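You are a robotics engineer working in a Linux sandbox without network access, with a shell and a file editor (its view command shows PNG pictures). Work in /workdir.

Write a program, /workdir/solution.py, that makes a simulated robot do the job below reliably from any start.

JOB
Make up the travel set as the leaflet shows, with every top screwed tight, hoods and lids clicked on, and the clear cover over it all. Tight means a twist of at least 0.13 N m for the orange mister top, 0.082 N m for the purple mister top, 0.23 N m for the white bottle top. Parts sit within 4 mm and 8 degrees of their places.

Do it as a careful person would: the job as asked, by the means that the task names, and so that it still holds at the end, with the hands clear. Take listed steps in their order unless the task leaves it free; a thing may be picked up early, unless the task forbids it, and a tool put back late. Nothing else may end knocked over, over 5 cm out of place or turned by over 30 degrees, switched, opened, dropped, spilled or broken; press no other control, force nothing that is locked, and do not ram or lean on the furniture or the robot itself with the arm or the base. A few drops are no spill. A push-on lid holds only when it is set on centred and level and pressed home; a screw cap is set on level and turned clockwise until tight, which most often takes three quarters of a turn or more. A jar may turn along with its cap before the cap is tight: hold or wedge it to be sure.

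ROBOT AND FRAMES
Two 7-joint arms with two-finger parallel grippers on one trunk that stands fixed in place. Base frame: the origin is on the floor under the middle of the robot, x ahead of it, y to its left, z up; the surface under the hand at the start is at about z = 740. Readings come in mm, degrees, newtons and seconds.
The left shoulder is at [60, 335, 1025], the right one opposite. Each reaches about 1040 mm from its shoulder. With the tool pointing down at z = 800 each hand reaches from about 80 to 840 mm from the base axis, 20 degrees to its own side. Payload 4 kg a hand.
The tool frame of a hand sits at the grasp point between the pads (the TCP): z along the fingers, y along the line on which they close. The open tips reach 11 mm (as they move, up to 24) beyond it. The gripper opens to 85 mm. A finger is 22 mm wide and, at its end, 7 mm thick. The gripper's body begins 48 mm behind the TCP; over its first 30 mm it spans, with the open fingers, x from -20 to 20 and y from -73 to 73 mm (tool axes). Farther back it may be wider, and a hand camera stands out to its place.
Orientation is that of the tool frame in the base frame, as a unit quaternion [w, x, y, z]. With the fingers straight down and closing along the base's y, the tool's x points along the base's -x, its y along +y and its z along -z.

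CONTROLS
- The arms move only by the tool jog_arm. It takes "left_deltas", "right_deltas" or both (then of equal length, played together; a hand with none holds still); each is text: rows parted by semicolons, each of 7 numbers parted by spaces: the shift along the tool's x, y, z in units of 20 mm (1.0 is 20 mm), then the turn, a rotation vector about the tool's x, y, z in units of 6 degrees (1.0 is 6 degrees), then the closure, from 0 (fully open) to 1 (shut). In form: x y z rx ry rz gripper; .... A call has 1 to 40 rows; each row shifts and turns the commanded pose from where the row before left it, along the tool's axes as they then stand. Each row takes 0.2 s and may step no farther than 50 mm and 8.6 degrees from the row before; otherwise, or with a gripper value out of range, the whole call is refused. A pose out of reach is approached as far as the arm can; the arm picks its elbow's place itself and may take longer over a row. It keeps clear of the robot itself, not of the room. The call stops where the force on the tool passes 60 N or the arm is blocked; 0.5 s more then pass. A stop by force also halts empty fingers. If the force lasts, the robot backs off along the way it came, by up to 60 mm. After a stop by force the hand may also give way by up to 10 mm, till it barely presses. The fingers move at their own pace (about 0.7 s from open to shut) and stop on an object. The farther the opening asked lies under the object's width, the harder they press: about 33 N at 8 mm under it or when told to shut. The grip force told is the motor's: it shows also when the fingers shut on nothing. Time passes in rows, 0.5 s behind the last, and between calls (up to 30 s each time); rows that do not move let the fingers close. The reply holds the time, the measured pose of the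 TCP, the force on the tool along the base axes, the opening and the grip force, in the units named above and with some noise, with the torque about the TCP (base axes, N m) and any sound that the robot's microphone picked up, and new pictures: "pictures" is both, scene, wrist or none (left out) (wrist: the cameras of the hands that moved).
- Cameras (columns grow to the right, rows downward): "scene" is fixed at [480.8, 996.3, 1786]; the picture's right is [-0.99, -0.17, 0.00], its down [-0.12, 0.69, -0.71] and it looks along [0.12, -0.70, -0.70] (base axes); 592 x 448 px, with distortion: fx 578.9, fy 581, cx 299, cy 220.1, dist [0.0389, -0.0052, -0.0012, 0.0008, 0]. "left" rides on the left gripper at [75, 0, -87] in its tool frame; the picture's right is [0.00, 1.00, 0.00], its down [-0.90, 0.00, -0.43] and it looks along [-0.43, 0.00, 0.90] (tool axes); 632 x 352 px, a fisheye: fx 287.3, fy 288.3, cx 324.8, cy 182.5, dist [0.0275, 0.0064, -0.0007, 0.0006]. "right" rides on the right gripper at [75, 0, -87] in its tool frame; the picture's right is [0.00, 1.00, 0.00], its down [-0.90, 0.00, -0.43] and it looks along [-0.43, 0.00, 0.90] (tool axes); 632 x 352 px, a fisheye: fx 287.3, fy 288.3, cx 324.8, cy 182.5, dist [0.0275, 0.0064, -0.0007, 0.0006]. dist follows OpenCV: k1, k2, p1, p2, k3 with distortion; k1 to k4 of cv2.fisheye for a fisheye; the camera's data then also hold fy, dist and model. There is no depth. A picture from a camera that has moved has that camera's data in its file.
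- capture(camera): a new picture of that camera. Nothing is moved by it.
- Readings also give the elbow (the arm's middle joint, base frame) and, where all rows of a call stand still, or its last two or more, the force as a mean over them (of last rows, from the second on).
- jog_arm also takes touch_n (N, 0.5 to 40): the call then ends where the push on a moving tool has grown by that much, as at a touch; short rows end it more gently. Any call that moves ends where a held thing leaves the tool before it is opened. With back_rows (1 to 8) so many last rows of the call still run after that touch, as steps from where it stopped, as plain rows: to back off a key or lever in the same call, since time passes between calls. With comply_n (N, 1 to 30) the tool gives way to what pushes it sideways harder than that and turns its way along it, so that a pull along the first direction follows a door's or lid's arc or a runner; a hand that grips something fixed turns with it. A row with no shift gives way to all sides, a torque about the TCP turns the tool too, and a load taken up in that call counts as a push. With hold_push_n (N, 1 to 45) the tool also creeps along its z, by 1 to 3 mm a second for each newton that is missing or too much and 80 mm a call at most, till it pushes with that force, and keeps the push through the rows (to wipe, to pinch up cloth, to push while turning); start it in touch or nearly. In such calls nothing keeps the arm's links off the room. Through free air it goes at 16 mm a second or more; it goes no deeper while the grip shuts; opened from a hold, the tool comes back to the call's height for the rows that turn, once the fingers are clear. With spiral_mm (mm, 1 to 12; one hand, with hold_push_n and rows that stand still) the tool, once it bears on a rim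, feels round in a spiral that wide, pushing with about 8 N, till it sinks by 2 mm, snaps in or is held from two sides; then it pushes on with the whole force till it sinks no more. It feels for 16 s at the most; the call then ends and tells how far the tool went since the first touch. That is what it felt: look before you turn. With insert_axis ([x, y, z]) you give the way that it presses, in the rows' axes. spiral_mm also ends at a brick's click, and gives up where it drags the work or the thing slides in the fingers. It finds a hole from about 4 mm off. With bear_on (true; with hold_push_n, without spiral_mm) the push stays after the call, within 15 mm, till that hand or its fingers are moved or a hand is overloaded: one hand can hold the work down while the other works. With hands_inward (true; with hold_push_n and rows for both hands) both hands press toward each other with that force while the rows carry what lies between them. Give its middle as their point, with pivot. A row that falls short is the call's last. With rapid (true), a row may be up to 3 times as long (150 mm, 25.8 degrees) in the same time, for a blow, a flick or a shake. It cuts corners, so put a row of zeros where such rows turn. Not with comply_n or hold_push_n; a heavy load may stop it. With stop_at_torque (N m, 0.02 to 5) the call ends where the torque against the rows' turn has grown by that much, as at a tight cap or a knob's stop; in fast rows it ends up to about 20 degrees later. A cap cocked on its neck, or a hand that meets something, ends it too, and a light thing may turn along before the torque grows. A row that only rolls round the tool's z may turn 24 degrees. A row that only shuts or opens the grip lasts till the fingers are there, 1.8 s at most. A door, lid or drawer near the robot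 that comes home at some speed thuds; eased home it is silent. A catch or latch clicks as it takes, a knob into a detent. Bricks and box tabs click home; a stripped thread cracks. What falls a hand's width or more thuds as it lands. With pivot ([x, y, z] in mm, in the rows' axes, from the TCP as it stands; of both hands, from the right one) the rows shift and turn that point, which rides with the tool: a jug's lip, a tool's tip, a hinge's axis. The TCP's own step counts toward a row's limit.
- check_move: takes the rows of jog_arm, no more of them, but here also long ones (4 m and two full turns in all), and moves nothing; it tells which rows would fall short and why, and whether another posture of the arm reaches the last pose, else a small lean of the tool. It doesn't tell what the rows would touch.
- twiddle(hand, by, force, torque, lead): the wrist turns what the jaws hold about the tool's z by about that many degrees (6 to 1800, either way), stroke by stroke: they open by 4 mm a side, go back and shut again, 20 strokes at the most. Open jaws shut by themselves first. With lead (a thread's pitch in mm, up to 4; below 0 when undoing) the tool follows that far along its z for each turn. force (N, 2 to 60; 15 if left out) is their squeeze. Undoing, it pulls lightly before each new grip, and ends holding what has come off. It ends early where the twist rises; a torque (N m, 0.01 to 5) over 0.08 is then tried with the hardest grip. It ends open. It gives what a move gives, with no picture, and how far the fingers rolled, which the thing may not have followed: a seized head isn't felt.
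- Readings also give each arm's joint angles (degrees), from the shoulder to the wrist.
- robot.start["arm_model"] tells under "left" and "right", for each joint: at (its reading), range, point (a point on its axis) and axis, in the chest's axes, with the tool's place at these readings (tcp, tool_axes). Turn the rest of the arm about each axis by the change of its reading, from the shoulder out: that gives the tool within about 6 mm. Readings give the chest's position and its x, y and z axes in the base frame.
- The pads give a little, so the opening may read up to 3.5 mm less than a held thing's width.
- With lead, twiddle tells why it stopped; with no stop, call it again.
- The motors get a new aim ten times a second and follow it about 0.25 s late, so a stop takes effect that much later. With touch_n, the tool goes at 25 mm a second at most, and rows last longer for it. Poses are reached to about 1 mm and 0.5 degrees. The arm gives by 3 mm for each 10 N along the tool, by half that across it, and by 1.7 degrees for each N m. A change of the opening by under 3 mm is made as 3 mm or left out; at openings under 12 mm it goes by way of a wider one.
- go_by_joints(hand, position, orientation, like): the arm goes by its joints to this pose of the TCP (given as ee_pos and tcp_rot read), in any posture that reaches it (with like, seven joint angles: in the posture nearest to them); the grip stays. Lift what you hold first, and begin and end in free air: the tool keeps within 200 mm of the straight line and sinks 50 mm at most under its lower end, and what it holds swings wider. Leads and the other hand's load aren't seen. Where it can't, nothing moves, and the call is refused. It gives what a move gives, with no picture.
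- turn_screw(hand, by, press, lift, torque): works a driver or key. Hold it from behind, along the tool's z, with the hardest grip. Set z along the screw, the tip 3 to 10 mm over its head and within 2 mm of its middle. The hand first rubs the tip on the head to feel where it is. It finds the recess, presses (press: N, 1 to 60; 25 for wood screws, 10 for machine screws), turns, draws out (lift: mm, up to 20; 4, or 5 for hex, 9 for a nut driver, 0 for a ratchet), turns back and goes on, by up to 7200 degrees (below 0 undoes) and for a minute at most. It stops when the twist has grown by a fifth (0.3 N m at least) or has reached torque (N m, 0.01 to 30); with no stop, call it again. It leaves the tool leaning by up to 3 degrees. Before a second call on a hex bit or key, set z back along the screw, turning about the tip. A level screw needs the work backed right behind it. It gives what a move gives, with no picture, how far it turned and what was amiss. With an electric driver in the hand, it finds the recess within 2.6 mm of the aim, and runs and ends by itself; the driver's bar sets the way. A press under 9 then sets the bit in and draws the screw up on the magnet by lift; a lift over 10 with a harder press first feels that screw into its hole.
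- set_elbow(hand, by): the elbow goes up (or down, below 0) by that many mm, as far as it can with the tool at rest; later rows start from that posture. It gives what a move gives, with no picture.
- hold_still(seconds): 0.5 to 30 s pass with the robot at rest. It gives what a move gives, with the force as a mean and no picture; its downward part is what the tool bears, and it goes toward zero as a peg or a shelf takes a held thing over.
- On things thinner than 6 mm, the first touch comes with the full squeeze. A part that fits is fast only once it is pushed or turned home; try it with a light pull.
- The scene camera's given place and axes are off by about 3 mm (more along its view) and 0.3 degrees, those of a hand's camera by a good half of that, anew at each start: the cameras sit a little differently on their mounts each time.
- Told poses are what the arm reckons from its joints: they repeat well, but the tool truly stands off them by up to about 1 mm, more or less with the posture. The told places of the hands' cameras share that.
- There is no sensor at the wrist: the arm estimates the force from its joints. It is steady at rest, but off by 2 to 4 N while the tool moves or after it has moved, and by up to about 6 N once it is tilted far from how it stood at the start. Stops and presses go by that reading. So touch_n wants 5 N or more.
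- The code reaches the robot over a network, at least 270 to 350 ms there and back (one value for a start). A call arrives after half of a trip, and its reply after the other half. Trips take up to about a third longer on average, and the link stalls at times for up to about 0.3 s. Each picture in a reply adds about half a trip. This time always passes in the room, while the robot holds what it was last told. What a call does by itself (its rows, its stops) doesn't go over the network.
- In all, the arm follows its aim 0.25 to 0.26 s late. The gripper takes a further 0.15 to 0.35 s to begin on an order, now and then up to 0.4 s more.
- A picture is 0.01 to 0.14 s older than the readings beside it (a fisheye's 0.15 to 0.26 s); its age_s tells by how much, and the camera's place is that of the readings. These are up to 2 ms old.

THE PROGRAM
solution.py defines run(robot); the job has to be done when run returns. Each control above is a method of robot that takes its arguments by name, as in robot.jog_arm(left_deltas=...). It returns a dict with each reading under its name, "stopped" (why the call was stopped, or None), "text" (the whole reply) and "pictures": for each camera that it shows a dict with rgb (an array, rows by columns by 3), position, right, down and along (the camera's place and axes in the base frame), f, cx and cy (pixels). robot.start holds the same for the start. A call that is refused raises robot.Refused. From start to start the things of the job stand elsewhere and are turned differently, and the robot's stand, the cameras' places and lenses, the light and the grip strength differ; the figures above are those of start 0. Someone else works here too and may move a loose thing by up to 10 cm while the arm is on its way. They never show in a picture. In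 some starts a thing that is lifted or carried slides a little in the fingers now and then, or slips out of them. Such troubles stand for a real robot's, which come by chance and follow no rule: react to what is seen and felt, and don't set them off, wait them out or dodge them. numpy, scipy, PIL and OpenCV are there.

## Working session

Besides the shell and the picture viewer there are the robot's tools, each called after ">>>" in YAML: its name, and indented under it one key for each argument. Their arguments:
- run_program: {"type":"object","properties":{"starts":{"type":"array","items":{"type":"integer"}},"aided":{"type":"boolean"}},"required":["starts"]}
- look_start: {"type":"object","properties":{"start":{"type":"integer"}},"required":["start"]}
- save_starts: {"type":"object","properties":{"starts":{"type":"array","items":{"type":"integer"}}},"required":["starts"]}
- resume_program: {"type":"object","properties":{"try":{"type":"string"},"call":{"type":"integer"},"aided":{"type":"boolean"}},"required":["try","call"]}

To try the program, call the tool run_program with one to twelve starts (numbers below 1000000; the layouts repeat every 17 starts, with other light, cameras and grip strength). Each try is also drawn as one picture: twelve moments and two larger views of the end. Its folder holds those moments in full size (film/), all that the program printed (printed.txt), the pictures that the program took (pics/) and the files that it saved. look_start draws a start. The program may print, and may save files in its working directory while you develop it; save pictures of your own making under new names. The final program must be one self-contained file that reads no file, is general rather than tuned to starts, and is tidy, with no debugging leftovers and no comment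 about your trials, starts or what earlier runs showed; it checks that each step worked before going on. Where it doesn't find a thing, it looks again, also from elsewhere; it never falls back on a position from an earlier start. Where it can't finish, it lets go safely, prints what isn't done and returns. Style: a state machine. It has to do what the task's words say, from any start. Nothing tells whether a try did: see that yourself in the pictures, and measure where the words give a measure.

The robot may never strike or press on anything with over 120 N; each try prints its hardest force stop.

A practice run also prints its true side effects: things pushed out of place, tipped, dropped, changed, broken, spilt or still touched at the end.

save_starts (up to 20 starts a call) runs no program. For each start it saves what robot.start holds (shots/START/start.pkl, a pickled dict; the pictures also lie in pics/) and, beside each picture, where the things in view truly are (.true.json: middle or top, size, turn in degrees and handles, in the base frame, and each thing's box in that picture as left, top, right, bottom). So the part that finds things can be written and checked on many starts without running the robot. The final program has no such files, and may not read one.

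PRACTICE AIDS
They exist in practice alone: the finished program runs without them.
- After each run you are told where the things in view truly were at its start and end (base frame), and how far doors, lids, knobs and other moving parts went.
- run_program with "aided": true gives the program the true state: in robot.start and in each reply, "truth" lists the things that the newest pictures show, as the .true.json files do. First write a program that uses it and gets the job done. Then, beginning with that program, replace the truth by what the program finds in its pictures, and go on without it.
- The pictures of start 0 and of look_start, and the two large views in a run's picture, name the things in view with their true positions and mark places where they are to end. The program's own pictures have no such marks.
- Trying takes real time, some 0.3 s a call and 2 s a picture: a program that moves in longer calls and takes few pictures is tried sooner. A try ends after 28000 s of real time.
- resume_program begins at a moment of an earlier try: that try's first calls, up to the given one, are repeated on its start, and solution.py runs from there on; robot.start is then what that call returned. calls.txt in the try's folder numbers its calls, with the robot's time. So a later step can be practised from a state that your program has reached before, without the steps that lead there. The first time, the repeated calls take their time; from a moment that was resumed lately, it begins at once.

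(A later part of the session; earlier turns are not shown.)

```bash
cd /workdir; cat dev/src/d_find.py
```

```text
class Chart:
    """A grid over part of the table, onto which pictures are laid out at a chosen height."""

    def __init__(self, low, high, pitch):
        self.pitch = pitch
        self.x, self.y = np.meshgrid(np.arange(low[0], high[0], pitch), np.arange(low[1], high[1], pitch))

    @classmethod
    def around(cls, xy, reach, pitch):
        return cls(np.subtract(xy[:2], reach), np.add(xy[:2], reach), pitch)

    def pixels(self, view, z):
        return view.project(np.stack([self.x, self.y, np.full_like(self.x, z)], -1))

    def offsets(self, reach):
        steps = np.arange(-math.ceil(reach / self.pitch), math.ceil(reach / self.pitch) + 1) * self.pitch
        return np.meshgrid(steps, steps)

    @staticmethod
    def average(values, free, kernel):
        """Mean of the visible values under a kernel at each place, and the share of the kernel that is visible."""
        kernel = (kernel / kernel.sum()).astype(np.float32)
        seen = cv2.filter2D(free, -1, kernel, borderType=cv2.BORDER_CONSTANT)
        return cv2.filter2D(values * free, -1, kernel, borderType=cv2.BORDER_CONSTANT) / (seen + 0.05), seen

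    def disc(self, view, likeness, radius, z):
        pixels = self.pixels(view, z)
        return self.average(view.sample(likeness, pixels), view.sample(view.free, pixels),
                            np.hypot(*self.offsets(radius)) <= max(radius, self.pitch))

    def ring(self, view, picture, radius, z):
        """How well the edges round each place follow a circle (-1 to 1), and the share of it that is visible."""
        pixels = self.pixels(view, z)
        image, free = view.sample(picture, pixels), view.sample(view.free, pixels)
        gx, gy = (cv2.Sobel(image, -1, a, 1 - a, scale=0.125 / self.pitch) for a in (1, 0))
        energy = (gx * gx + gy * gy).sum(2) + 0.04 ** 2
        dx, dy = self.offsets(radius + 2 * self.pitch)
        band = np.exp(-0.5 * ((np.hypot(dx, dy) - radius) / (0.6 * self.pitch)) ** 2)
        band, angle = (band / band.sum()).astype(np.float32), 2 * np.arctan2(dy, dx).astype(np.float32)
        fit = (cv2.filter2D((gx * gx - gy * gy).sum(2) / energy * free, -1, band * np.cos(angle))
               + cv2.filter2D(2 * (gx * gy).sum(2) / energy * free, -1, band * np.sin(angle)))
        seen = cv2.filter2D(free, -1, band, borderType=cv2.BORDER_CONSTANT)
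        return fit / (seen + 0.05), seen

    def weight(self, view, z):
        """Views from close above count most."""
        drop = max(view.origin[2] - z, 1.0)
        return (drop ** 2 / (drop ** 2 + (self.x - view.origin[0]) ** 2 + (self.y - view.origin[1]) ** 2)) ** 2

    def peaks(self, score, count, spacing):
        score, found = score.copy(), []
        for _ in range(count):
            index = np.unravel_index(np.argmax(score), score.shape)
            found.append((np.array([self.x[index], self.y[index]]), float(score[index])))
            score[np.hypot(self.x - self.x[index], self.y - self.y[index]) < spacing] = -1
        return found


def evidence(views, chart, kind, foot):
    """For each place of a chart, how much the views speak for such a thing standing there (0 to 1)."""
    total, weights = np.zeros_like(chart.x), 0.0
    levels = np.array((0.7, 0.8, 0.9) if kind in (DROPPER, SPATULA) else (0.15, 0.45, 0.7)) * kind.height
    for view in views:
        weight = chart.weight(view, foot + kind.height)
        if weight.max() < 0.1:
            continue
        likeness = view.likeness(kind.colour)
        discs = [chart.disc(view, likeness, (0.3 if kind is SPATULA else 0.85) * kind.radius_at(h), foot + h)
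                 for h in levels]
        picture = 3 * view.detail() if kind is MISTER else view.log
        rings = [chart.ring(view, picture, r, foot + h) for r, h in kind.rings]
        colour = np.mean([value for value, _ in discs], 0)
        shape = np.maximum(0, np.mean([value for value, _ in rings], 0)) if rings else colour
        weight = weight * np.mean([seen for _, seen in discs + rings], 0) ** 3
        total = total + weight * np.sqrt(np.maximum(0, colour * shape))
        weights = weights + weight
    return (total / (weights + 0.1)) ** 2


def find_fixture(views, chart, kind):
    """The likeliest place of a box-like thing, and how well it fits there (0 to 1)."""
    layers = []
    for *_, z in kind.marks:
        total, weights = 0.0, 0.0
        for view in views:
            pixels = chart.pixels(view, z)
            weight = chart.weight(view, z) * view.sample(view.free, pixels)
            total, weights = total + weight * view.sample(view.likeness(kind.colour), pixels), weights + weight
        layers.append((total / (weights + 0.01)).astype(np.float32))
    dx, dy = chart.offsets(max(math.hypot(max(-a, b), w / 2) for a, b, w, _ in kind.marks) + 12)
    best = (-1.0, None, None)
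    for yaw in np.arange(-90, 90, 3.0):
        u, v = np.tensordot(turn(-yaw)[:2, :2], (dx, dy), 1)
        score = 0.0
        for layer, (a, b, w, _) in zip(layers, kind.marks):
            out = np.maximum(np.abs(u - (a + b) / 2) - (b - a) / 2, np.abs(v) - w / 2)
            inside = np.clip(0.5 - out / chart.pitch, 0, 1)
            border = np.clip(0.5 - (out - 10) / chart.pitch, 0, 1) - inside
            kernel = inside / inside.sum() - 0.7 * border / border.sum()
            score = score + cv2.filter2D(layer, -1, kernel.astype(np.float32), borderType=cv2.BORDER_CONSTANT)
        (xy, value), = chart.peaks(score / len(layers), 1, 1)
        best = max(best, (value, xy, yaw), key=lambda entry: entry[0])
    return Thing(kind, best[1], TABLE, best[2]), best[0]


def fit_case(views, case, reaches=(9, 6, 4, 2.5, 1.5)):
    """Refines the place of the case by its plate and its wells. Returns it with the support."""
    rims = [circle(r, PLATE, int(12 + 1.5 * r)) for _, _, r, _ in WELLS]
    points, tangents = joined([rectangle(302, 126, PLATE, 5)]
                              + [(p + (*well[:2], 0), t) for (p, t), well in zip(rims, WELLS)])

    def model(values, _):
        axes = turn(values[2])
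        return points @ axes.T + point(values, values[3]), tangents @ axes.T, 1.0

    values, support = fit_edges(views, model, (*case.xy, case.yaw, 0.0), (8, 8, 4, 1), reaches)
    return Thing(CASE, values[:2], TABLE, values[2]), support


def fit_part(views, part, freedom, reaches=(3, 2, 1.5), heading=0.0, pivot=0.0):
    """Refines the place of a part by its edges. Returns it with the support.

    freedom is how far it may be expected to shift and to turn, about the point at the height of the pivot,
    along and about three axes: that of the heading, that across it and the vertical.
    """
    kind, frame, own = part.kind, turn(heading), part.frame
    edges = {view: outline(kind, (view.origin - part.centre()) @ own) for view in views}

    def placement(values):
        axes = Rotation.from_rotvec(frame @ values[3:6], degrees=True).as_matrix() @ own
        return part.centre(pivot) + frame @ values[:3] - pivot * axes[:, 2], axes

    def model(values, view):
        foot, axes = placement(values)
        points, tangents, shown = edges[view]
        outward = np.where(np.abs(tangents[:, 2:]) < 0.1, np.cross(tangents, UP), unit(points * (1, 1, 0)))
        return (points + values[6] * outward) @ axes.T + foot, tangents @ axes.T, shown

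    spin = freedom[5] if kind in (COVER, SPATULA) or not part.upright else 0.01
    values, support = fit_edges(views, model, np.zeros(7), (*freedom[:5], spin, 0.3), reaches)
    foot, axes = placement(values)
    spun = swung(axes[:, 2]).T @ axes[:, 0]
    yaw = part.yaw + wrap(azimuth(spun) - part.yaw)
    return Thing(kind, foot[:2], foot[2], yaw, tuple(axes[:, 2])), support


def best_fit(views, guesses, *arguments, **options):
    return max((fit_part(views, guess, *arguments, **options) for guess in guesses), key=lambda fit: fit[1])


class Search:
    """The search for a round part that may stand, lie or lean in any way, among things whose places are known."""

    def __init__(self, views, kind, things):
        self.kind, self.things = kind, things
        alike = [thing for thing in things if thing.kind.colour == kind.colour or kind is MISTER and thing.kind is not CASE]
        self.views = [view.without(alike) for view in views]
        self.maps = [self._maps(view) for view in self.views]
        self.random = np.random.default_rng(0)
        self.centre = (kind.height - kind.tail) / 2
        eyes = [self.centre * UP + 200 * np.array([math.sin(a), 0, math.cos(a)]) for a in np.radians(np.arange(0, 181, 5))]
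        self.points, self.tangents, self.shown = map(np.array, zip(*(outline(kind, eye, 4.5) for eye in eyes)))
        self.body = np.vstack([circle(0.7 * (3 if kind is SPATULA else kind.radius_at(h)), h, 5)[0] @ turn(12 * i)
                               for i, h in enumerate(np.quantile(kind.tinted, np.linspace(0, 1, 6)))])

    def _maps(self, view):
        """For each pixel the grain, the likeness to the part's colour, and whether it can be seen."""
        grain = view.grain()
        if self.kind is MISTER:
            # Clear plastic shows as a tangle of edges that run every way.
            tangle = (cv2.GaussianBlur(np.linalg.norm(grain, axis=2), (0, 0), 4)
                      - np.linalg.norm(cv2.GaussianBlur(grain, (0, 0), 4), axis=2))
            likeness = np.clip(10 * tangle - 0.2, 0, 1) * (view.log[..., 1] > view.table[1] - 0.7)
        else:
            likeness = view.likeness(self.kind.colour)
        return (np.dstack([grain, likeness, view.free]) * view.free[..., None]).astype(np.float32)

    def scores(self, middles, axes, blur):
        """How well each of many placements agrees with the edges and the colours in the views (0 to 1)."""
        edges = colours = weights = 0.0
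        for view, maps in zip(self.views, self.maps):
            maps = cv2.GaussianBlur(maps, (0, 0), blur)
            eye = view.origin - middles
            index = np.rint(np.degrees(np.arccos((unit(eye) * axes).sum(1))) / 5).astype(int)
            across = unit(np.cross(axes, eye))
            frames, feet = np.stack([np.cross(across, axes), across, axes], 1), (middles - self.centre * axes)[:, None]
            points, shown = feet + self.points[index] @ frames, self.shown[index]
            pixels = view.project(points)
            u, v = np.moveaxis(unit(view.project(points + 0.2 * self.tangents[index] @ frames) - pixels), -1, 0)
            seen, inside = view.sample(maps, pixels), view.sample(maps, view.project(feet + self.body @ frames))
            agreement = np.clip(2.5 * blur * ((v * v - u * u) * seen[..., 0] - 2 * u * v * seen[..., 1]), -0.3, 1)
            weight = (eye[:, 2] ** 2 / (eye ** 2).sum(1)) ** 2
            edges = edges + weight * (agreement * shown).sum(1) / (0.5 * shown.sum(1) + 0.5 * self.shown.sum(1).mean())
            colours = colours + weight * inside[..., 2].mean(1)
            weights = weights + weight * inside[..., 3].mean(1)
        return np.maximum(edges, 0) * np.sqrt(colours / (weights + 0.3)) / (weights + 0.3)

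    def seeds(self, chart, count=120):
        """The places where the part's colour is seen from all sides, other than inside known things."""
        levels, scores = np.arange(TABLE + 5, 880, 8.0), []
        likeness = [cv2.GaussianBlur(maps[..., 2:], (0, 0), 3) for maps in self.maps]
        for z in levels:
            total = sum(chart.weight(view, z)[..., None] * view.sample(image, chart.pixels(view, z))
                        for view, image in zip(self.views, likeness))
            scores.append(total[..., 0] / (total[..., 1] + 0.3) * (chart.x > TABLE_EDGE))
        places = np.stack(np.broadcast_arrays(chart.x, chart.y, levels[:, None, None]), -1).reshape(-1, 3)
        places, found = places[np.argsort(-np.ravel(scores))[:40 * count]], []
        for thing in self.things:
            places = places[thing.distance(places) > (-22 if thing.kind is CASE else 0)]
        while len(places) and len(found) < count:
            found.append(places[0])
            places = places[np.linalg.norm(places - places[0], axis=1) > 0.5 * self.kind.radius + 3]
        return np.reshape(found, (-1, 3))

    def grounded(self, middles, axes):
        """The placements, raised where they would reach into the table."""
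        radii, heights = np.array(self.kind.profile).T
        lowest = ((heights - self.centre) * axes[:, 2:] - radii * np.hypot(axes[:, :1], axes[:, 1:2])).min(1)
        return middles + np.maximum(0, TABLE - 1 - middles[:, 2] - lowest)[:, None] * UP

    @staticmethod
    def fittest(middles, axes, scores, count):
        """The best placements that differ from each other."""
        order, kept = np.argsort(-scores), []
        while len(order) and len(kept) < count:
            kept.append(order[0])
            order = order[(np.linalg.norm(middles[order] - middles[order[0]], axis=1) > 6) | (axes[order] @ axes[order[0]] < 0.95)]
        return middles[kept], axes[kept]

    def best(self, chart):
        """The likeliest placement and its score."""
        seeds, lever = np.repeat(self.seeds(chart), 50, 0), self.centre - np.mean(self.kind.tinted)
        if not len(seeds):
            return None, 0.0
        axes = unit(self.random.normal(size=seeds.shape) * np.resize([(1, 1, 0.2), (1, 1, 1), (0.1, 0.1, 1)], seeds.shape))
        middles = self.grounded(seeds + lever * axes, axes)
        scores = self.scores(middles, axes, 4.0)
        for count, step in zip(np.geomspace(150, 8, 10).astype(int), np.geomspace(1, 0.15, 10)):
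            middles, axes = (np.repeat(values, 2400 // count, 0) for values in self.fittest(middles, axes, scores, count))
            tinted, sway = middles - lever * axes, step * self.random.uniform(size=(len(axes), 1))
            axes = unit(axes + 0.4 * sway * self.random.normal(size=axes.shape))
            middles = tinted + 8 * sway * self.random.normal(size=axes.shape) + lever * axes
            axes[::4] *= -1
            middles = self.grounded(middles, axes)
            scores = self.scores(middles, axes, 0.5 + 3 * step)
        fits = [fit_part(self.views, Thing.about(self.kind, middle, axis), (2, 2, 2, 6, 6, 6), pivot=self.centre)[0]
                for middle, axis in zip(*self.fittest(middles, axes, scores, 6))]
        fits += [Thing.about(self.kind, fit.middle, -np.array(fit.axis)) for fit in fits]
        scores = self.scores(np.array([fit.middle for fit in fits]), np.array([fit.axis for fit in fits]), 0.9)
        return fits[np.argmax(scores)], scores.max()


class Table:
    """What is known of the things on the table."""

    WHOLE = Chart((480, -500), (960, 620), 3)
    FRONT = Chart((490, -480), (860, 440), 2)
    REACHABLE = Chart((490, -520), (900, 520), 4)

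    def __init__(self):
        self.case = self.rack = None
        self.loose, self.placed, self.refuted = [], [], []

    def things(self, without=None):
        things = [self.case, self.rack] + self.loose + [thing for _, thing in self.placed]
        return [thing for thing in things if thing is not None and thing is not without]

    def in_well(self, well):
        return [thing for at, thing in self.placed if at == well]

    def well(self, well, case=None):
        case = case or self.case
        return case.xy if well is None else case.at(*WELLS[well][:2])

    def move_case(self, case):
        self.case = case
        for well, thing in self.placed:
            thing.xy, thing.axis = self.well(well), tuple(UP)

    def _fit_case(self, views, case, *reaches):
        """Fits the case by what its contents leave in sight."""
        contents = [replace(thing, xy=self.well(well, case)) for well, thing in self.placed if well is not None]
        return fit_case([view.without(contents, 1) for view in views], case, *reaches)

    def find_case(self, views, chart):
        rough, _ = find_fixture(views, chart, CASE)
        if self.case:
            guesses = [self.case, replace(rough, yaw=self.case.yaw + wrap(rough.yaw - self.case.yaw, 180))]
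        else:
            guesses = [rough, replace(rough, yaw=rough.yaw - 180)]
        fits = [self._fit_case(sorted(views, key=lambda view: apart(view.origin, case.xy))[:4], case) for case in guesses]
        case, support = max(fits, key=lambda fit: fit[1])
        if support < 0.3:
            raise Trouble('the case is not to be seen')
        self.move_case(case)

    def refine_case(self, view):
        """Brings the place of the case up to date from a close view."""
        case, support = self._fit_case([view], self.case)
        if support < 0.5:
            self.find_case([view], Chart.around(self.case.xy, 290, 3))
            case, support = self._fit_case([view], self.case)
        if support < 0.4:
            raise Trouble('the case is not to be seen')
        self.move_case(case)

    def confirm_case(self, view):
        case, support = self._fit_case([view], self.case, (2.5, 1.5))
        if support < 0.45 or apart(case.xy, self.case.xy) > 4:
            raise Trouble('the case is not where it was seen')

    def read(self, views, wanted):
        """Finds the case, the rack and the parts that are still wanted (a list of kinds).

        A part that doesn't stand where it stood before may have fallen, and is doubtful.
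        """
        self.find_case(views, self.WHOLE)
        trusted = None if self.rack is None else [part for part in self.loose if part.in_order]
        self.loose = []
        bare = [view.without(self.things(self.rack)) for view in views]
        self._find_rack(bare, [kind for kind in RACK_HOLES if kind in wanted], trusted)
        cover, score = find_fixture(bare, self.WHOLE, COVER)
        covers = [cover] if COVER in wanted and score > 0.15 else []
        bare = [view.without([self.rack] + self.loose) for view in bare]
        self.loose += covers
        for kind in (kind for kind in LOOSE if kind in wanted):
            if kind is MISTER:
                bare = [view.without(covers) for view in bare]
            found = self._find_standing(bare, kind, wanted.count(kind), trusted)
            self.loose += found
            bare = [view.without(found) for view in bare]
        for kind in dict.fromkeys(wanted):
            if kind is not COVER and sum(part.kind is kind for part in self.loose) < wanted.count(kind):
                part, score = Search(views, kind, self.things() + self.refuted).best(self.REACHABLE)
                if score > 0.02:
                    self.loose.append(replace(part, doubtful=True))

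    @staticmethod
    def _sifted(finds, trusted):
        """The parts among some finds (part, score). More is asked of those in new places."""
        for part, _ in finds:
            part.doubtful = trusted is not None and not any(old.kind is part.kind and apart(old.xy, part.xy) < 8 for old in trusted)
        return [part for part, score in finds if score > (0.12 if part.doubtful else 0.04)]

    def _find_rack(self, views, contents, trusted):
        rack, _ = find_fixture(views, self.WHOLE, RACK)
        if self.rack:
            yaws = [self.rack.yaw + wrap(rack.yaw - self.rack.yaw, 180)]
        else:
            yaws = [rack.yaw, rack.yaw - 180]
        options = []
        for turned in (replace(rack, yaw=yaw) for yaw in yaws):
            charts = [Chart.around(turned.at(RACK_HOLES[kind]), 14, 1) for kind in contents]
            peaks = [chart.peaks(evidence(views, chart, kind, kind.foot), 1, 1)[0] for chart, kind in zip(charts, contents)]
            finds = [(Thing(kind, xy, kind.foot, turned.yaw), score) for kind, (xy, score) in zip(contents, peaks)]
            options.append((sum(score for _, score in finds), turned, finds))
        _, self.rack, finds = max(options, key=lambda option: option[0])
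        self.loose += self._sifted(finds, trusted)

    def _find_standing(self, views, kind, count, trusted):
        chart = self.FRONT
        score = evidence(views, chart, kind, TABLE)
        ground = np.stack([chart.x, chart.y, np.full_like(chart.x, TABLE + 1)], -1)
        for thing in self.things() + [thing for thing in self.refuted if thing.kind is kind]:
            score[thing.distance(ground) < kind.radius - 5] = 0
        return self._sifted([(Thing(kind, xy), value) for xy, value in chart.peaks(score, count, 2 * kind.radius - 2)], trusted)

    def disturbed(self, view):
        """Whether a loose thing near the hand stands elsewhere than it did."""
        for thing in self.loose:
            if thing.kind is not COVER and thing.in_order and apart(thing.xy, view.origin) < 200:
                chart = Chart.around(thing.xy, 135, 2.5)
                score = evidence([view.without(self.things(thing))], chart, thing.kind, thing.foot)
                score[chart.x < TABLE_EDGE + 8] = 0
                away = np.hypot(chart.x - thing.xy[0], chart.y - thing.xy[1])
                if score[away < 112].max() > max(0.1, 3 * score[away < 9].max()):
                    return True
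        return False

    def examine(self, views, part):
        """Finds out from some close views how a doubtful part stands or lies. Returns it as it is."""
        kind = part.kind
        self.loose.remove(part)
        search = Search(views, kind, self.things())
        found, score = search.best(Chart.around(part.middle, 70, 4))
        if score > 0.06:
            guesses = [replace(found, yaw=yaw) for yaw in (range(0, 180, 20) if kind is SPATULA else (0,))]
            found, support = best_fit(search.views, guesses, (2, 2, 2, 4, 4, 8), pivot=search.centre)
        if score <= 0.06 or support < (0.3 if kind is MISTER else 0.42):
            self.refuted.append(part)
            raise Trouble('no %s is where one seemed to be' % kind.name)
        for level in (TABLE, PLATE):
            if -6 < found.surface()[:, 2].min() - level < 3.5:
                if abs(found.axis[2]) > 0.975 and kind not in RACK_HOLES:
                    found = Thing.about(kind, found.middle, np.sign(found.axis[2]) * UP)
                found = found.resting(level)
        self.loose.append(found)
        return found

    @staticmethod
    def locate(view, part):
        """Measures the place of a part in a close view from above."""
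        if part.upright:
            rough, score = Table._spot(view, part)
            guesses = [replace(rough, xy=rough.xy + shift) for shift in itertools.product((0, -2.5, 2.5), repeat=2)]
            found, support = best_fit([view], guesses, (3, 3, 0.3, 0.1, 0.1, 5), (4, 3, 2, 1.5))
        else:
            found, support = fit_part([view], part, (2, 2, 0.3, 1, 1, 3), (4, 3, 2, 1.5), pivot=np.mean(part.kind.tinted))
            score = support
        if score < 0.05 or support < 0.25:
            part.doubtful = True
            raise Trouble('the %s is not where it was seen' % part.kind.name)
        part.xy, part.yaw = found.xy, found.yaw
        if not part.upright:
            part.foot, part.axis = found.foot, found.axis

    @staticmethod
    def _spot(view, part):
        """The likeliest place, near the known one, of a standing part, and how well it fits there."""
        if part.kind is COVER:
            rough, score = find_fixture([view], Chart.around(part.xy, 70, 1.5), COVER)
            return replace(rough, yaw=part.yaw + wrap(rough.yaw - part.yaw, 180)), score
        chart = Chart.around(part.xy, 20 + part.kind.radius, 1)
        score = evidence([view], chart, part.kind, part.foot) * (np.hypot(chart.x - part.xy[0], chart.y - part.xy[1]) < 16)
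        crest = score >= 0.6 * score.max()
        return replace(part, xy=np.array([chart.x[crest].mean(), chart.y[crest].mean()])), score.max()
```

```bash
cd /workdir; cat dev/src/e_arm.py dev/src/f_plan.py
```

```text
# ------------------------------------------------------------------------------------------------ moving

GRIP_DEPTH = 12.0
CAMERA = np.array([75.0, 0.0, -87.0 - GRIP_DEPTH])
SHOULDERS = {'left': np.array([60.0, 335.0, 1025.0]), 'right': np.array([60.0, -335.0, 1025.0])}
REACH, FULL_REACH, UPPER_ARM, FOREARM, WRIST_BEND = 712.0, 724.0, 420.0, 314.0, 108.0


def bearing(side, xy):
    return azimuth(xy[:2] - SHOULDERS[side][:2])


@dataclass(frozen=True, eq=False)
class Pose:
    """Where the point between the finger tips is, and the hand's attitude."""
    grip: np.ndarray
    heading: float
    lean: float
    roll: float = 0.0

    @classmethod
    def of(cls, tcp, axes):
        heading = azimuth(axes[:, 1]) + 90
        x, _, z = turn(heading)[:, 0] @ axes
        return cls(tcp + GRIP_DEPTH * axes[:, 2], wrap(heading), azimuth((x, z)), -math.degrees(math.asin(axes[2, 1])))

    @property
    def axes(self):
        return attitude(self.heading, self.lean, self.roll)

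    @property
    def tcp(self):
        return self.grip - GRIP_DEPTH * self.axes[:, 2]

    @property
    def ahead(self):
        return turn(self.heading)[:, 0]

    def shifted(self, shift):
        return replace(self, grip=self.grip + shift)

    def over(self, xy):
        return replace(self, grip=point(xy, self.grip[2]))

    def at_height(self, z):
        return replace(self, grip=point(self.grip, z))

    def turn_to(self, other):
        """The changes of heading, lean and roll on the way to another pose. A wide turn goes by the front."""
        swing = wrap(other.heading - self.heading)
        swing = swing if abs(swing) < 120 else wrap(other.heading) - wrap(self.heading)
        return np.array([swing, other.lean - self.lean, other.roll - self.roll])

    def toward(self, other, share):
        return Pose(self.grip + share * (other.grip - self.grip),
                    *((self.heading, self.lean, self.roll) + share * self.turn_to(other)))

    def arm_line(self, side):
        """From a shoulder to the wrist."""
        return self.tcp - 309.5 * self.axes[:, 2] - SHOULDERS[side]

    def spare(self, side, reach=REACH):
        """How much is left of an arm's range here. It is less than 0 if the arm can't take this pose."""
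        line = self.arm_line(side)
        length = np.linalg.norm(line)
        at_wrist = math.acos(np.clip((FOREARM ** 2 + length ** 2 - UPPER_ARM ** 2) / (2 * FOREARM * length), -1, 1))
        bend = math.degrees(math.acos(self.axes[:, 2] @ unit(line)) - at_wrist)
        return min(reach - length, 2 * (length - 300), 4 * (WRIST_BEND - bend))

    def within_reach(self, side):
        """The same pose, leaned forward and drawn toward the shoulder as far as need be."""
        pose = replace(self, lean=max(self.lean, min(0.0, 0.4 * (self.grip[2] - 960))))
        x, y, z = pose.arm_line(side)
        share = min(1.0, math.sqrt(REACH ** 2 - z ** 2) / math.hypot(x, y))
        return pose.shifted((share - 1) * np.array([x, y, 0.0]))


PARKED = {'left': Pose(np.array([400.0, 450.0, 1040.0]), 20, 10),
          'right': Pose(np.array([400.0, -450.0, 1040.0]), -20, 10)}


class Arm:
    """One arm with its gripper and camera. It keeps track of the pose that it was last told."""

    def __init__(self, robot, side, reading):
        self.robot, self.side, self.reading = robot, side, reading
        self.width = min(85.0, self.opening)
        self.told_tcp, self.told_axes = self.tcp, self.axes
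        self.parked, self.sounds = False, []
        self.camera_offset, self.white = np.zeros(3), None

    def read(self, name):
        return np.array(self.reading['%s_%s' % (self.side, name)], float)

    @property
    def tcp(self):
        return self.read('ee_pos')

    @property
    def axes(self):
        return Rotation.from_quat(np.roll(self.read('tcp_rot'), -1)).as_matrix()

    @property
    def pose(self):
        return Pose.of(self.tcp, self.axes)

    @property
    def told(self):
        return Pose.of(self.told_tcp, self.told_axes)

    @property
    def opening(self):
        return float(self.read('opening'))

    @property
    def push(self):
        return self.read('wrist_force')[2]

    @property
    def holding(self):
        return self.opening > self.width + 1.8

    def heard(self, *sounds):
        return any(sound in text for text in self.sounds for sound in sounds)

    def resync(self, share=1.0):
        """Takes the measured pose for the told one, so that the next move makes up for the difference."""
        error = Rotation.from_matrix(self.axes @ self.told_axes.T).as_rotvec()
        self.told_tcp = self.told_tcp + share * (self.tcp - self.told_tcp)
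        self.told_axes = Rotation.from_rotvec(share * error).as_matrix() @ self.told_axes

    def _note(self, reply):
        self.reading.clear()
        self.reading.update(reply)
        self.sounds += [text for text in reply['text'].splitlines() if text.startswith('heard')]

    def move(self, *stages, pace=35.0, swing=7.5, rest=0, **options):
        """Goes through stages, each a pose or an opening. Returns whether a touch, if allowed for, ended the move."""
        self.parked = False
        rows = []
        for stage in stages:
            if isinstance(stage, Pose):
                start = self.told
                angle = np.linalg.norm(start.turn_to(stage))
                count = max(1, math.ceil(max(np.linalg.norm(stage.grip - start.grip) / pace, angle / swing)))
                rows += [self._row(start.toward(stage, (i + 1) / count)) for i in range(count)]
            else:
                self.width = min(85.0, max(0.0, stage))
                rows.append(self._row())
        rows += [self._row()] * rest
        for first in range(0, len(rows), 40):
            self._note(self.robot.jog_arm(**{self.side + '_deltas': '; '.join(rows[first:first + 40])}, **options))
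            stopped = self.reading['stopped']
            if stopped or 'out of reach' in self.reading['text']:
                self.resync()
                if stopped and options.keys() & {'touch_n', 'spiral_mm'} and 'held thing left' not in stopped:
                    return True
                raise Trouble('the %s arm stopped: %s' % (self.side, stopped or 'out of reach'))
        return False

    def _row(self, pose=None):
        row = np.zeros(6)
        if pose is not None:
            row[:3] = self.told_axes.T @ (pose.tcp - self.told_tcp) / 20
            row[3:] = Rotation.from_matrix(self.told_axes.T @ pose.axes).as_rotvec(degrees=True) / 6
            self.told_tcp, self.told_axes = pose.tcp, pose.axes
        return ' '.join('%.5f' % value for value in (*row, 1 - self.width / 85))

    def line_up(self, pose, tolerance, spot=(0.0, 0.0, GRIP_DEPTH)):
        """Comes down to a pose again and again, till a spot (tool frame) is where it should be, seen from above."""
        for _ in range(6):
            self.move(pose.shifted(8 * UP), pose, pace=8)
            if apart(self.tcp + self.axes @ spot, pose.tcp + pose.axes @ spot) < tolerance:
                return
            self.resync(0.75)

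    def rise(self, height=TRAVEL_HEIGHT):
        """Goes straight up out of the work, and on to a height at which nothing is in the way."""
        self.resync()
        if self.told.grip[2] < height - 5:
            heights = np.arange(self.told.grip[2], height, 30)[1:]
            self.move(*(self.told.at_height(z).within_reach(self.side) for z in (*heights, height)))

    def travel(self, pose):
        """A long move through free air, into a posture that suits the work."""
        self.rise()
        self.parked = False
        pose = pose.within_reach(self.side)
        first_joint = (1 if self.side == 'right' else -1) * bearing(self.side, pose.grip) - 35
        for _ in range(4):
            try:
                self._note(self.robot.go_by_joints(
                    hand=self.side, position=pose.tcp.tolist(), like=[first_joint, 40, -60, 100, 70, 45, -60],
                    orientation=np.roll(Rotation.from_matrix(pose.axes).as_quat(), 1).tolist()))
                break
            except self.robot.Refused:
                self.move(self.told.toward(PARKED[self.side], 0.3).within_reach(self.side))
        else:
            raise Trouble('the %s arm finds no way' % self.side)
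        self.resync()
        if self.reading['stopped']:
            raise Trouble('the %s arm stopped: %s' % (self.side, self.reading['stopped']))

    def park(self):
        if not self.parked:
            self.travel(PARKED[self.side])
            self.parked = True

    def look(self, *stages):
        """Takes a picture, at rest at the end of a move."""
        self.move(*stages, rest=2, pictures='wrist')
        pictures = self.reading.get('pictures') or {}
        if self.side not in pictures:
            pictures = self.robot.capture(camera=self.side)['pictures']
        return View(pictures[self.side], self.tcp, self.axes, self.opening, self.camera_offset, self.white)

    def calibrate(self, views):
        """Learns the camera's true place and its colour cast from some views, and gives them back corrected."""
        self.camera_offset, self.white = camera_offset(views), np.median([view.table for view in views], 0)
        return [View(view.picture, view.tcp, view.tool, view.opening, self.camera_offset, self.white) for view in views]


class Load:
    """A part as it sits in a hand, in the tool's frame."""

    def __init__(self, part, tcp, axes):
        self.kind, self.surface = part.kind, (part.surface() - tcp) @ axes
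        self.foot, self.axis = axes.T @ (part.centre() - tcp), axes.T @ part.axis
        self.yaw = part.yaw - Pose.of(tcp, axes).heading

    def at(self, tcp, axes):
        foot = tcp + axes @ self.foot
        return Thing(self.kind, foot[:2], foot[2], self.yaw + Pose.of(tcp, axes).heading, tuple(axes @ self.axis))

    def pose(self, thing, heading, roll=0.0):
        """The hand's pose in which the part is where a thing stands."""
        lean = wrap(math.degrees(math.atan2(self.axis[0], -self.axis[2])) - pitch_of(thing.axis, heading))
        return Pose(thing.centre() - attitude(heading, lean, roll) @ (self.foot - (0, 0, GRIP_DEPTH)), heading, lean, roll)


# ---------------------------------------------------------------------------------------------- planning

@dataclass(frozen=True)
class Hold:
    """How a part sits in a hand.

    With the part upright the hand has this lean, and the point between its tips is at this height over the
    part's foot and this far short of its axis.
    """
    lean: float
    height: float
    short: float = 0.0

    def pose(self, thing, heading, roll=0.0):
        pitch = pitch_of(thing.axis, heading)
        grip = thing.centre(self.height) - self.short * attitude(heading, -pitch, roll)[:, 0]
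        return Pose(grip, heading, wrap(self.lean - pitch), roll)

    def contact(self, span):
        """The length along which the pads touch a stretch of the part."""
        heights = np.arange(*span) + 0.5
        x, _, z = attitude(0, self.lean).T @ (np.full_like(heights, self.short), 0 * heights, heights - self.height)
        return np.count_nonzero((np.abs(x) < 10.5) & (z < 10.5) & (z > -26))


@dataclass(frozen=True)
class Grasp:
    """How a kind of thing is taken.

    It has its width over a span of heights. Standing, it is gripped at one height and with one of the leans.
    Set down at one of the tilts it stands, falls onto its foot, or lies.
    """
    width: float
    span: tuple
    height: float
    leans: tuple = (37, 30, 44, 23, 14, 5)
    tilts: tuple = (0, 90)
    squeeze: float = 9.0

    @property
    def wide(self):
        return self.width + 13

    @property
    def loose(self):
        return self.width + 7

    @property
    def usual(self):
        """The holds for a standing part, each with its merit."""
        return [(-1.5 * rank, Hold(lean, self.height)) for rank, lean in enumerate(self.leans)]

    @property
    def possible(self):
        """All holds in which the pads have enough of the part, each with its merit."""
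        low, high = self.span
        heights = np.linspace(low - 6, high + 6, 7)
        holds = [Hold(*values) for values in itertools.product(range(-175, 180, 10), heights, np.linspace(-10, 10, 7))]
        return [(min(hold.contact(self.span), 20) / 3 - abs(hold.height - (low + high) / 2) / 12, hold)
                for hold in holds if hold.contact(self.span) >= 6]


GRASPS = {MISTER: Grasp(33, (4, 66), 60), CAP: Grasp(27, (0, 22), 19, tilts=(0, 20, 90)),
          POT: Grasp(42.6, (0, 21), 28.5, (25, 32, 18, 8), (0, 25, 90)),
          LID: Grasp(45, (0, 11), 17, (25, 32, 39, 15, 5), (0, 45, 65, 86)),
          FUNNEL: Grasp(11, (36, 54), 52, (25, 32, 18, 8), (0, 35, 110)),
          DROPPER: Grasp(14, (57, 78), 70, (18, 24, 30), (90,)), SPATULA: Grasp(16, (53, 78), 68, (18, 24, 30), (90,)),
          COVER: Grasp(15.5, (115, 131), 131, (50, 44, 56), (0,), 12),
          **dict.fromkeys((GREEN, YELLOW, PINK), Grasp(36, (4, 62), 55)),
          **dict.fromkeys((ORANGE_TOP, PURPLE_TOP), Grasp(24, (0, 16), 17.5, tilts=(90,))),
          **dict.fromkeys((ORANGE_HOOD, PURPLE_HOOD), Grasp(22, (0, 24), 19, tilts=(0, 15, 90), squeeze=5))}
# A part that is set down with a greater tilt stays lying.
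LYING = 80.0
# The hand that holds a bottle in its well does so with the very tips, this far short of the bottle's axis.
HOLD_BACK = 4.0


@dataclass(frozen=True)
class Step:
    """A part and its well. Heights of its foot: on the rim, set in, and fastened by a twist (N m) or a click."""
    kind: object
    well: int
    rim: float
    seat: float
    home: float = None
    twist: float = None

    def __str__(self):
        return self.kind.name + ('' if self.well is None else ' at well %d' % (self.well + 1))


STEPS = (*(Step(kind, well, PLATE, 748) for well, kind in enumerate((MISTER, MISTER, GREEN, YELLOW, PINK))),
         Step(ORANGE_TOP, 0, 838, 828, 824.5, 0.13), Step(PURPLE_TOP, 1, 838, 828, 824.5, 0.082),
         Step(ORANGE_HOOD, 0, 862.5, 843, 842), Step(PURPLE_HOOD, 1, 862.5, 843, 842),
         *(Step(CAP, well, 834, 825, 821, 0.23) for well in (2, 3, 4)),
         *(Step(POT, well, PLATE, 758) for well in (5, 6)), *(Step(LID, well, 788, 782, 779) for well in (5, 6)),
         Step(FUNNEL, 7, PLATE, 758), Step(DROPPER, 8, PLATE, 748), Step(SPATULA, 9, PLATE, 748),
         Step(COVER, None, PLATE, 761))


def hand_at(pose, opening):
    return pose.tcp + hand_points(round(opening)) @ pose.axes.T


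def clearance(points, things, floor=TABLE):
    """The least distance of some points from the table and the things on it."""
    points = points[(points[:, 2] < 900) & (points[:, 0] > TABLE_EDGE - 25)]
    gaps = [25.0, points[:, 2].min(initial=900) - floor]
    for thing in things:
        reach = 175 if isinstance(thing.kind, Fixture) else 50 if thing.upright else 125
        near = points[np.abs(points[:, :2] - thing.xy).max(1) < reach]
        if len(near) and min(gaps) > 0:
            gaps.append(thing.distance(near).min())
    return min(gaps)


def around(xy, things):
    """The things other than the part that stands at a place."""
    return [thing for thing in things if apart(thing.xy, xy) > 8 or thing.kind in (CASE, RACK)]


def headings(side, thing):
    """The headings of a hand whose fingers close squarely on a thing."""
    toward = bearing(side, thing.xy)
    if thing.kind in (SPATULA, COVER) and thing.tilt < 45:
        options = thing.yaw + np.array((90, 270) if thing.kind is SPATULA else (0, 180))
    elif thing.upright:
        options = toward + np.arange(-72, 73, 8)
    else:
        turns = np.arange(0, 360, 10)
        options = azimuth(thing.axis) + turns[np.abs(np.sin(np.radians(turns))) * math.hypot(*thing.axis[:2]) < 0.14]
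    return [toward + aside for aside in wrap(options - toward) if abs(aside) <= 100]


def rate(side, pose, opening, thing, others):
    """How good a pose on a thing is to work in. It is less than 0 if the hand doesn't fit or can't rise from there."""
    rise = 1005 - pose.grip[2] if thing.kind is COVER else 60 + 0.6 * thing.kind.tail
    spare = min(pose.spare(side), pose.shifted(rise * UP).spare(side, FULL_REACH))
    if spare < 0 or not -46 < pose.lean < 71:
        return -1
    points = hand_at(pose, opening)
    if clearance(points, others if thing.kind is COVER else [thing] + others) < 1:
        return -1
    beside = [other for other in others if other.distance(point(pose.grip, TABLE)) > 0]
    aside = wrap(pose.heading - bearing(side, pose.grip))
    return (min(clearance(points, beside, 0), 12) + 4 * min(spare / 120, 1) + 3 * math.cos(math.radians(aside)) ** 3
            + 6 - abs(pose.roll) / 3)


def best_pose(side, thing, hold, opening, things, rolls=(0,)):
    """The best pose of a hand with a hold on a thing, after its rating."""
    others = around(thing.xy, things)
    poses = [hold.pose(thing, heading, roll) for heading in headings(side, thing) for roll in rolls]
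    return max([(-1, None)] + [(rate(side, pose, opening, thing, others), pose) for pose in poses], key=lambda entry: entry[0])


def ways_to_take(part, holds, things):
    """The best ways to take a part, two for each hand and lean: (rating, merit, side, hold, pose)."""
    ways, rolls = {}, (0, 16, -16) if abs(part.tilt - 90) < 10 else (0,)
    for side, (merit, hold) in itertools.product(HANDS, sorted(holds, key=lambda entry: -entry[0])):
        found = ways.setdefault((side, hold.lean), [])
        if len(found) < 2:
            rating, pose = best_pose(side, part, hold, GRASPS[part.kind].wide, things, rolls)
            if rating >= 0:
                found.append((rating, merit, side, hold, pose))
    return [way for found in ways.values() for way in found]


@dataclass(frozen=True)
class Transfer:
    """A hand, its hold, its poses for taking a part and for leaving it, and the part as it is left."""
    side: str
    hold: Hold
    take: Pose
    leave: Pose
    end: Thing


def best_transfer(ways, end, things):
    """The best of some ways to take a part that also serves for leaving it as the end stands. None if there is none."""
    plans = []
    for first, merit, side, hold, take in ways:
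        second, leave = best_pose(side, end, hold, GRASPS[end.kind].loose, things)
        if second >= 0:
            plans.append((min(first, second) + 0.3 * max(first, second) + merit, Transfer(side, hold, take, leave, end)))
    return max(plans, key=lambda plan: plan[0])[1] if plans else None


def direct_transfer(part, goal, things):
    """The transfer that takes a part to its goal in one go, if there is one."""
    grasp = GRASPS[part.kind]
    plan = best_transfer(ways_to_take(part, grasp.usual, things), goal, things) if part.tilt < 20 else None
    if plan is None and 0 not in grasp.tilts:
        holds = [(merit - hold.lean / 10, hold) for merit, hold in grasp.possible if 0 < hold.lean < 70]
        plan = best_transfer(ways_to_take(part, holds, things), goal, things)
    return plan


def free_spots(part, things, tilt=0.0):
    """The part, imagined with a tilt at the roomiest free places of the table's front, the best first."""
    chart, spots = Chart((TABLE_EDGE - 10, -500), (900, 500), 5), []
    ground = np.stack([chart.x, chart.y, np.full_like(chart.x, TABLE)], -1)
    room = np.min([chart.x - TABLE_EDGE] + [thing.distance(ground) for thing in things], 0).astype(np.float32)
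    for yaw in range(0, 360, 45) if tilt else (0, -45, -90) if part.kind is COVER else (0,):
        model = Thing.about(part.kind, np.zeros(3), -attitude(yaw, -tilt)[:, 2], yaw).resting(TABLE)
        shadow = np.zeros((81, 81), np.uint8)
        cv2.fillConvexPoly(shadow, cv2.convexHull(np.round(model.surface()[:, :2] / chart.pitch + 40).astype(np.int32)), 1)
        left = cv2.erode(room, shadow)
        score = np.minimum(left, 50) + 30 - 0.03 * np.hypot(chart.x - part.xy[0], chart.y - part.xy[1])
        score *= (left > (25 if tilt else 12)) * (chart.x < 700) * (np.abs(chart.y) < 340)
        spots += [(value, replace(model, xy=model.xy + xy)) for xy, value in chart.peaks(score, 6 if tilt else 14, 45) if value > 0]
    return [spot for _, spot in sorted(spots, key=lambda entry: -entry[0])]


def plan_transfer(part, goal, things, tilts):
    """The next move of a part: to its goal, or else to a spot, at one of some tilts, from which it gets there.

    None if there is no such move.
    """
    grasp, plan = GRASPS[part.kind], direct_transfer(part, goal, things)
    if plan or not tilts:
        return plan
    ways = ways_to_take(part, grasp.usual + (grasp.possible if part.kind is not COVER else []), things)
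    for tilt in tilts:
        plans = (best_transfer(ways, spot, things) for spot in free_spots(part, things, tilt))
        for plan in itertools.islice(filter(None, plans), 8):
            spot = plan.end
            if tilt < LYING and plan_transfer(settled(spot), goal, things, ()):
                return plan
            if tilt > LYING and plan_transfer(spot, goal, things, [other for other in tilts if other < LYING]):
                return plan
    return None


def settled(part):
    """A part as it comes to rest on the table once it is let go."""
    return part if part.tilt > LYING else Thing(part.kind, part.middle[:2], TABLE, part.yaw)


def clear_height(start, end, opening, things, load=None, margin=10):
    """The lowest height, from that of the end on, at which the hand and its load (tool frame) get from start to end."""
    shares = np.linspace(0, 1, 2 + int(apart(start.grip, end.grip) / 15 + np.linalg.norm(start.turn_to(end)) / 8))
    height = end.grip[2]
    for pose in (start.toward(end, share) for share in shares):
        while height < 1020:
            level = pose.at_height(height)
            points = [hand_at(level, opening)] + ([] if load is None else [level.tcp + load @ level.axes.T])
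            if clearance(np.vstack(points), things) >= margin:
                break
            height += 3
    return height


def viewpoints(side, part, things):
    """Poses from which a hand's camera sees a part from close by and from several sides."""
    heading, poses = bearing(side, part.middle), []
    for back, aside, lean in ((100, 0, 50), (30, 90, 30), (-25, 0, 20), (30, -90, 30)):
        camera = part.middle + turn(heading) @ (-back, aside, 175)
        poses.append(Pose(camera - attitude(heading, lean) @ CAMERA, heading, lean).within_reach(side))
    height = max(850, part.highest + 60, *(clear_height(a, b, 85, things, margin=25) for a, b in zip(poses, poses[1:])))
    return [pose.at_height(height).within_reach(side) for pose in poses]


def plan_screwing(top, case, things):
    """Chooses the hand that turns a top and the ends of its stroke, and the other hand's pose on the bottle."""
    grasp, plans = GRASPS[top.kind], []
    others = around(top.xy, things)
    across = wrap(case.yaw + 90, 180)
    for side, away in (('left', 1), ('right', -1)):
        holds = [Pose(point(top.xy, 795), across + away * angle, 70) for angle in range(20, -11, -5)]
        holds = [pose.shifted(-HOLD_BACK * pose.ahead) for pose in holds]
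        hold = next((pose for pose in holds if clearance(hand_at(pose, 45), others) > 4), None)
        if hold is None:
            continue
        other_hand = cKDTree(hand_at(hold, 36))
        for lean in (40, 46, 52, 58):
            stroke = []
            for heading in np.sort(hold.heading - away * np.arange(68, 121, 2.5))[::-1]:
                pose = Pose(point(top.xy, top.foot + grasp.height), heading, lean)
                points = hand_at(pose.shifted(-4 * UP), grasp.loose)
                fits = (pose.shifted(20 * UP).spare(side) > 0 and clearance(points, others) > 4
                        and other_hand.query(points, distance_upper_bound=20)[0].min() > 8)
                stroke = stroke + [pose] if fits else []
                if len(stroke) > 4:
                    plans.append((len(stroke) - 0.1 * lean, side, stroke[0], stroke[-1], hold))
    if not plans:
        raise Trouble('the hands have no room to screw on the ' + top.kind.name)
    return max(plans, key=lambda plan: plan[0])[1:]
```

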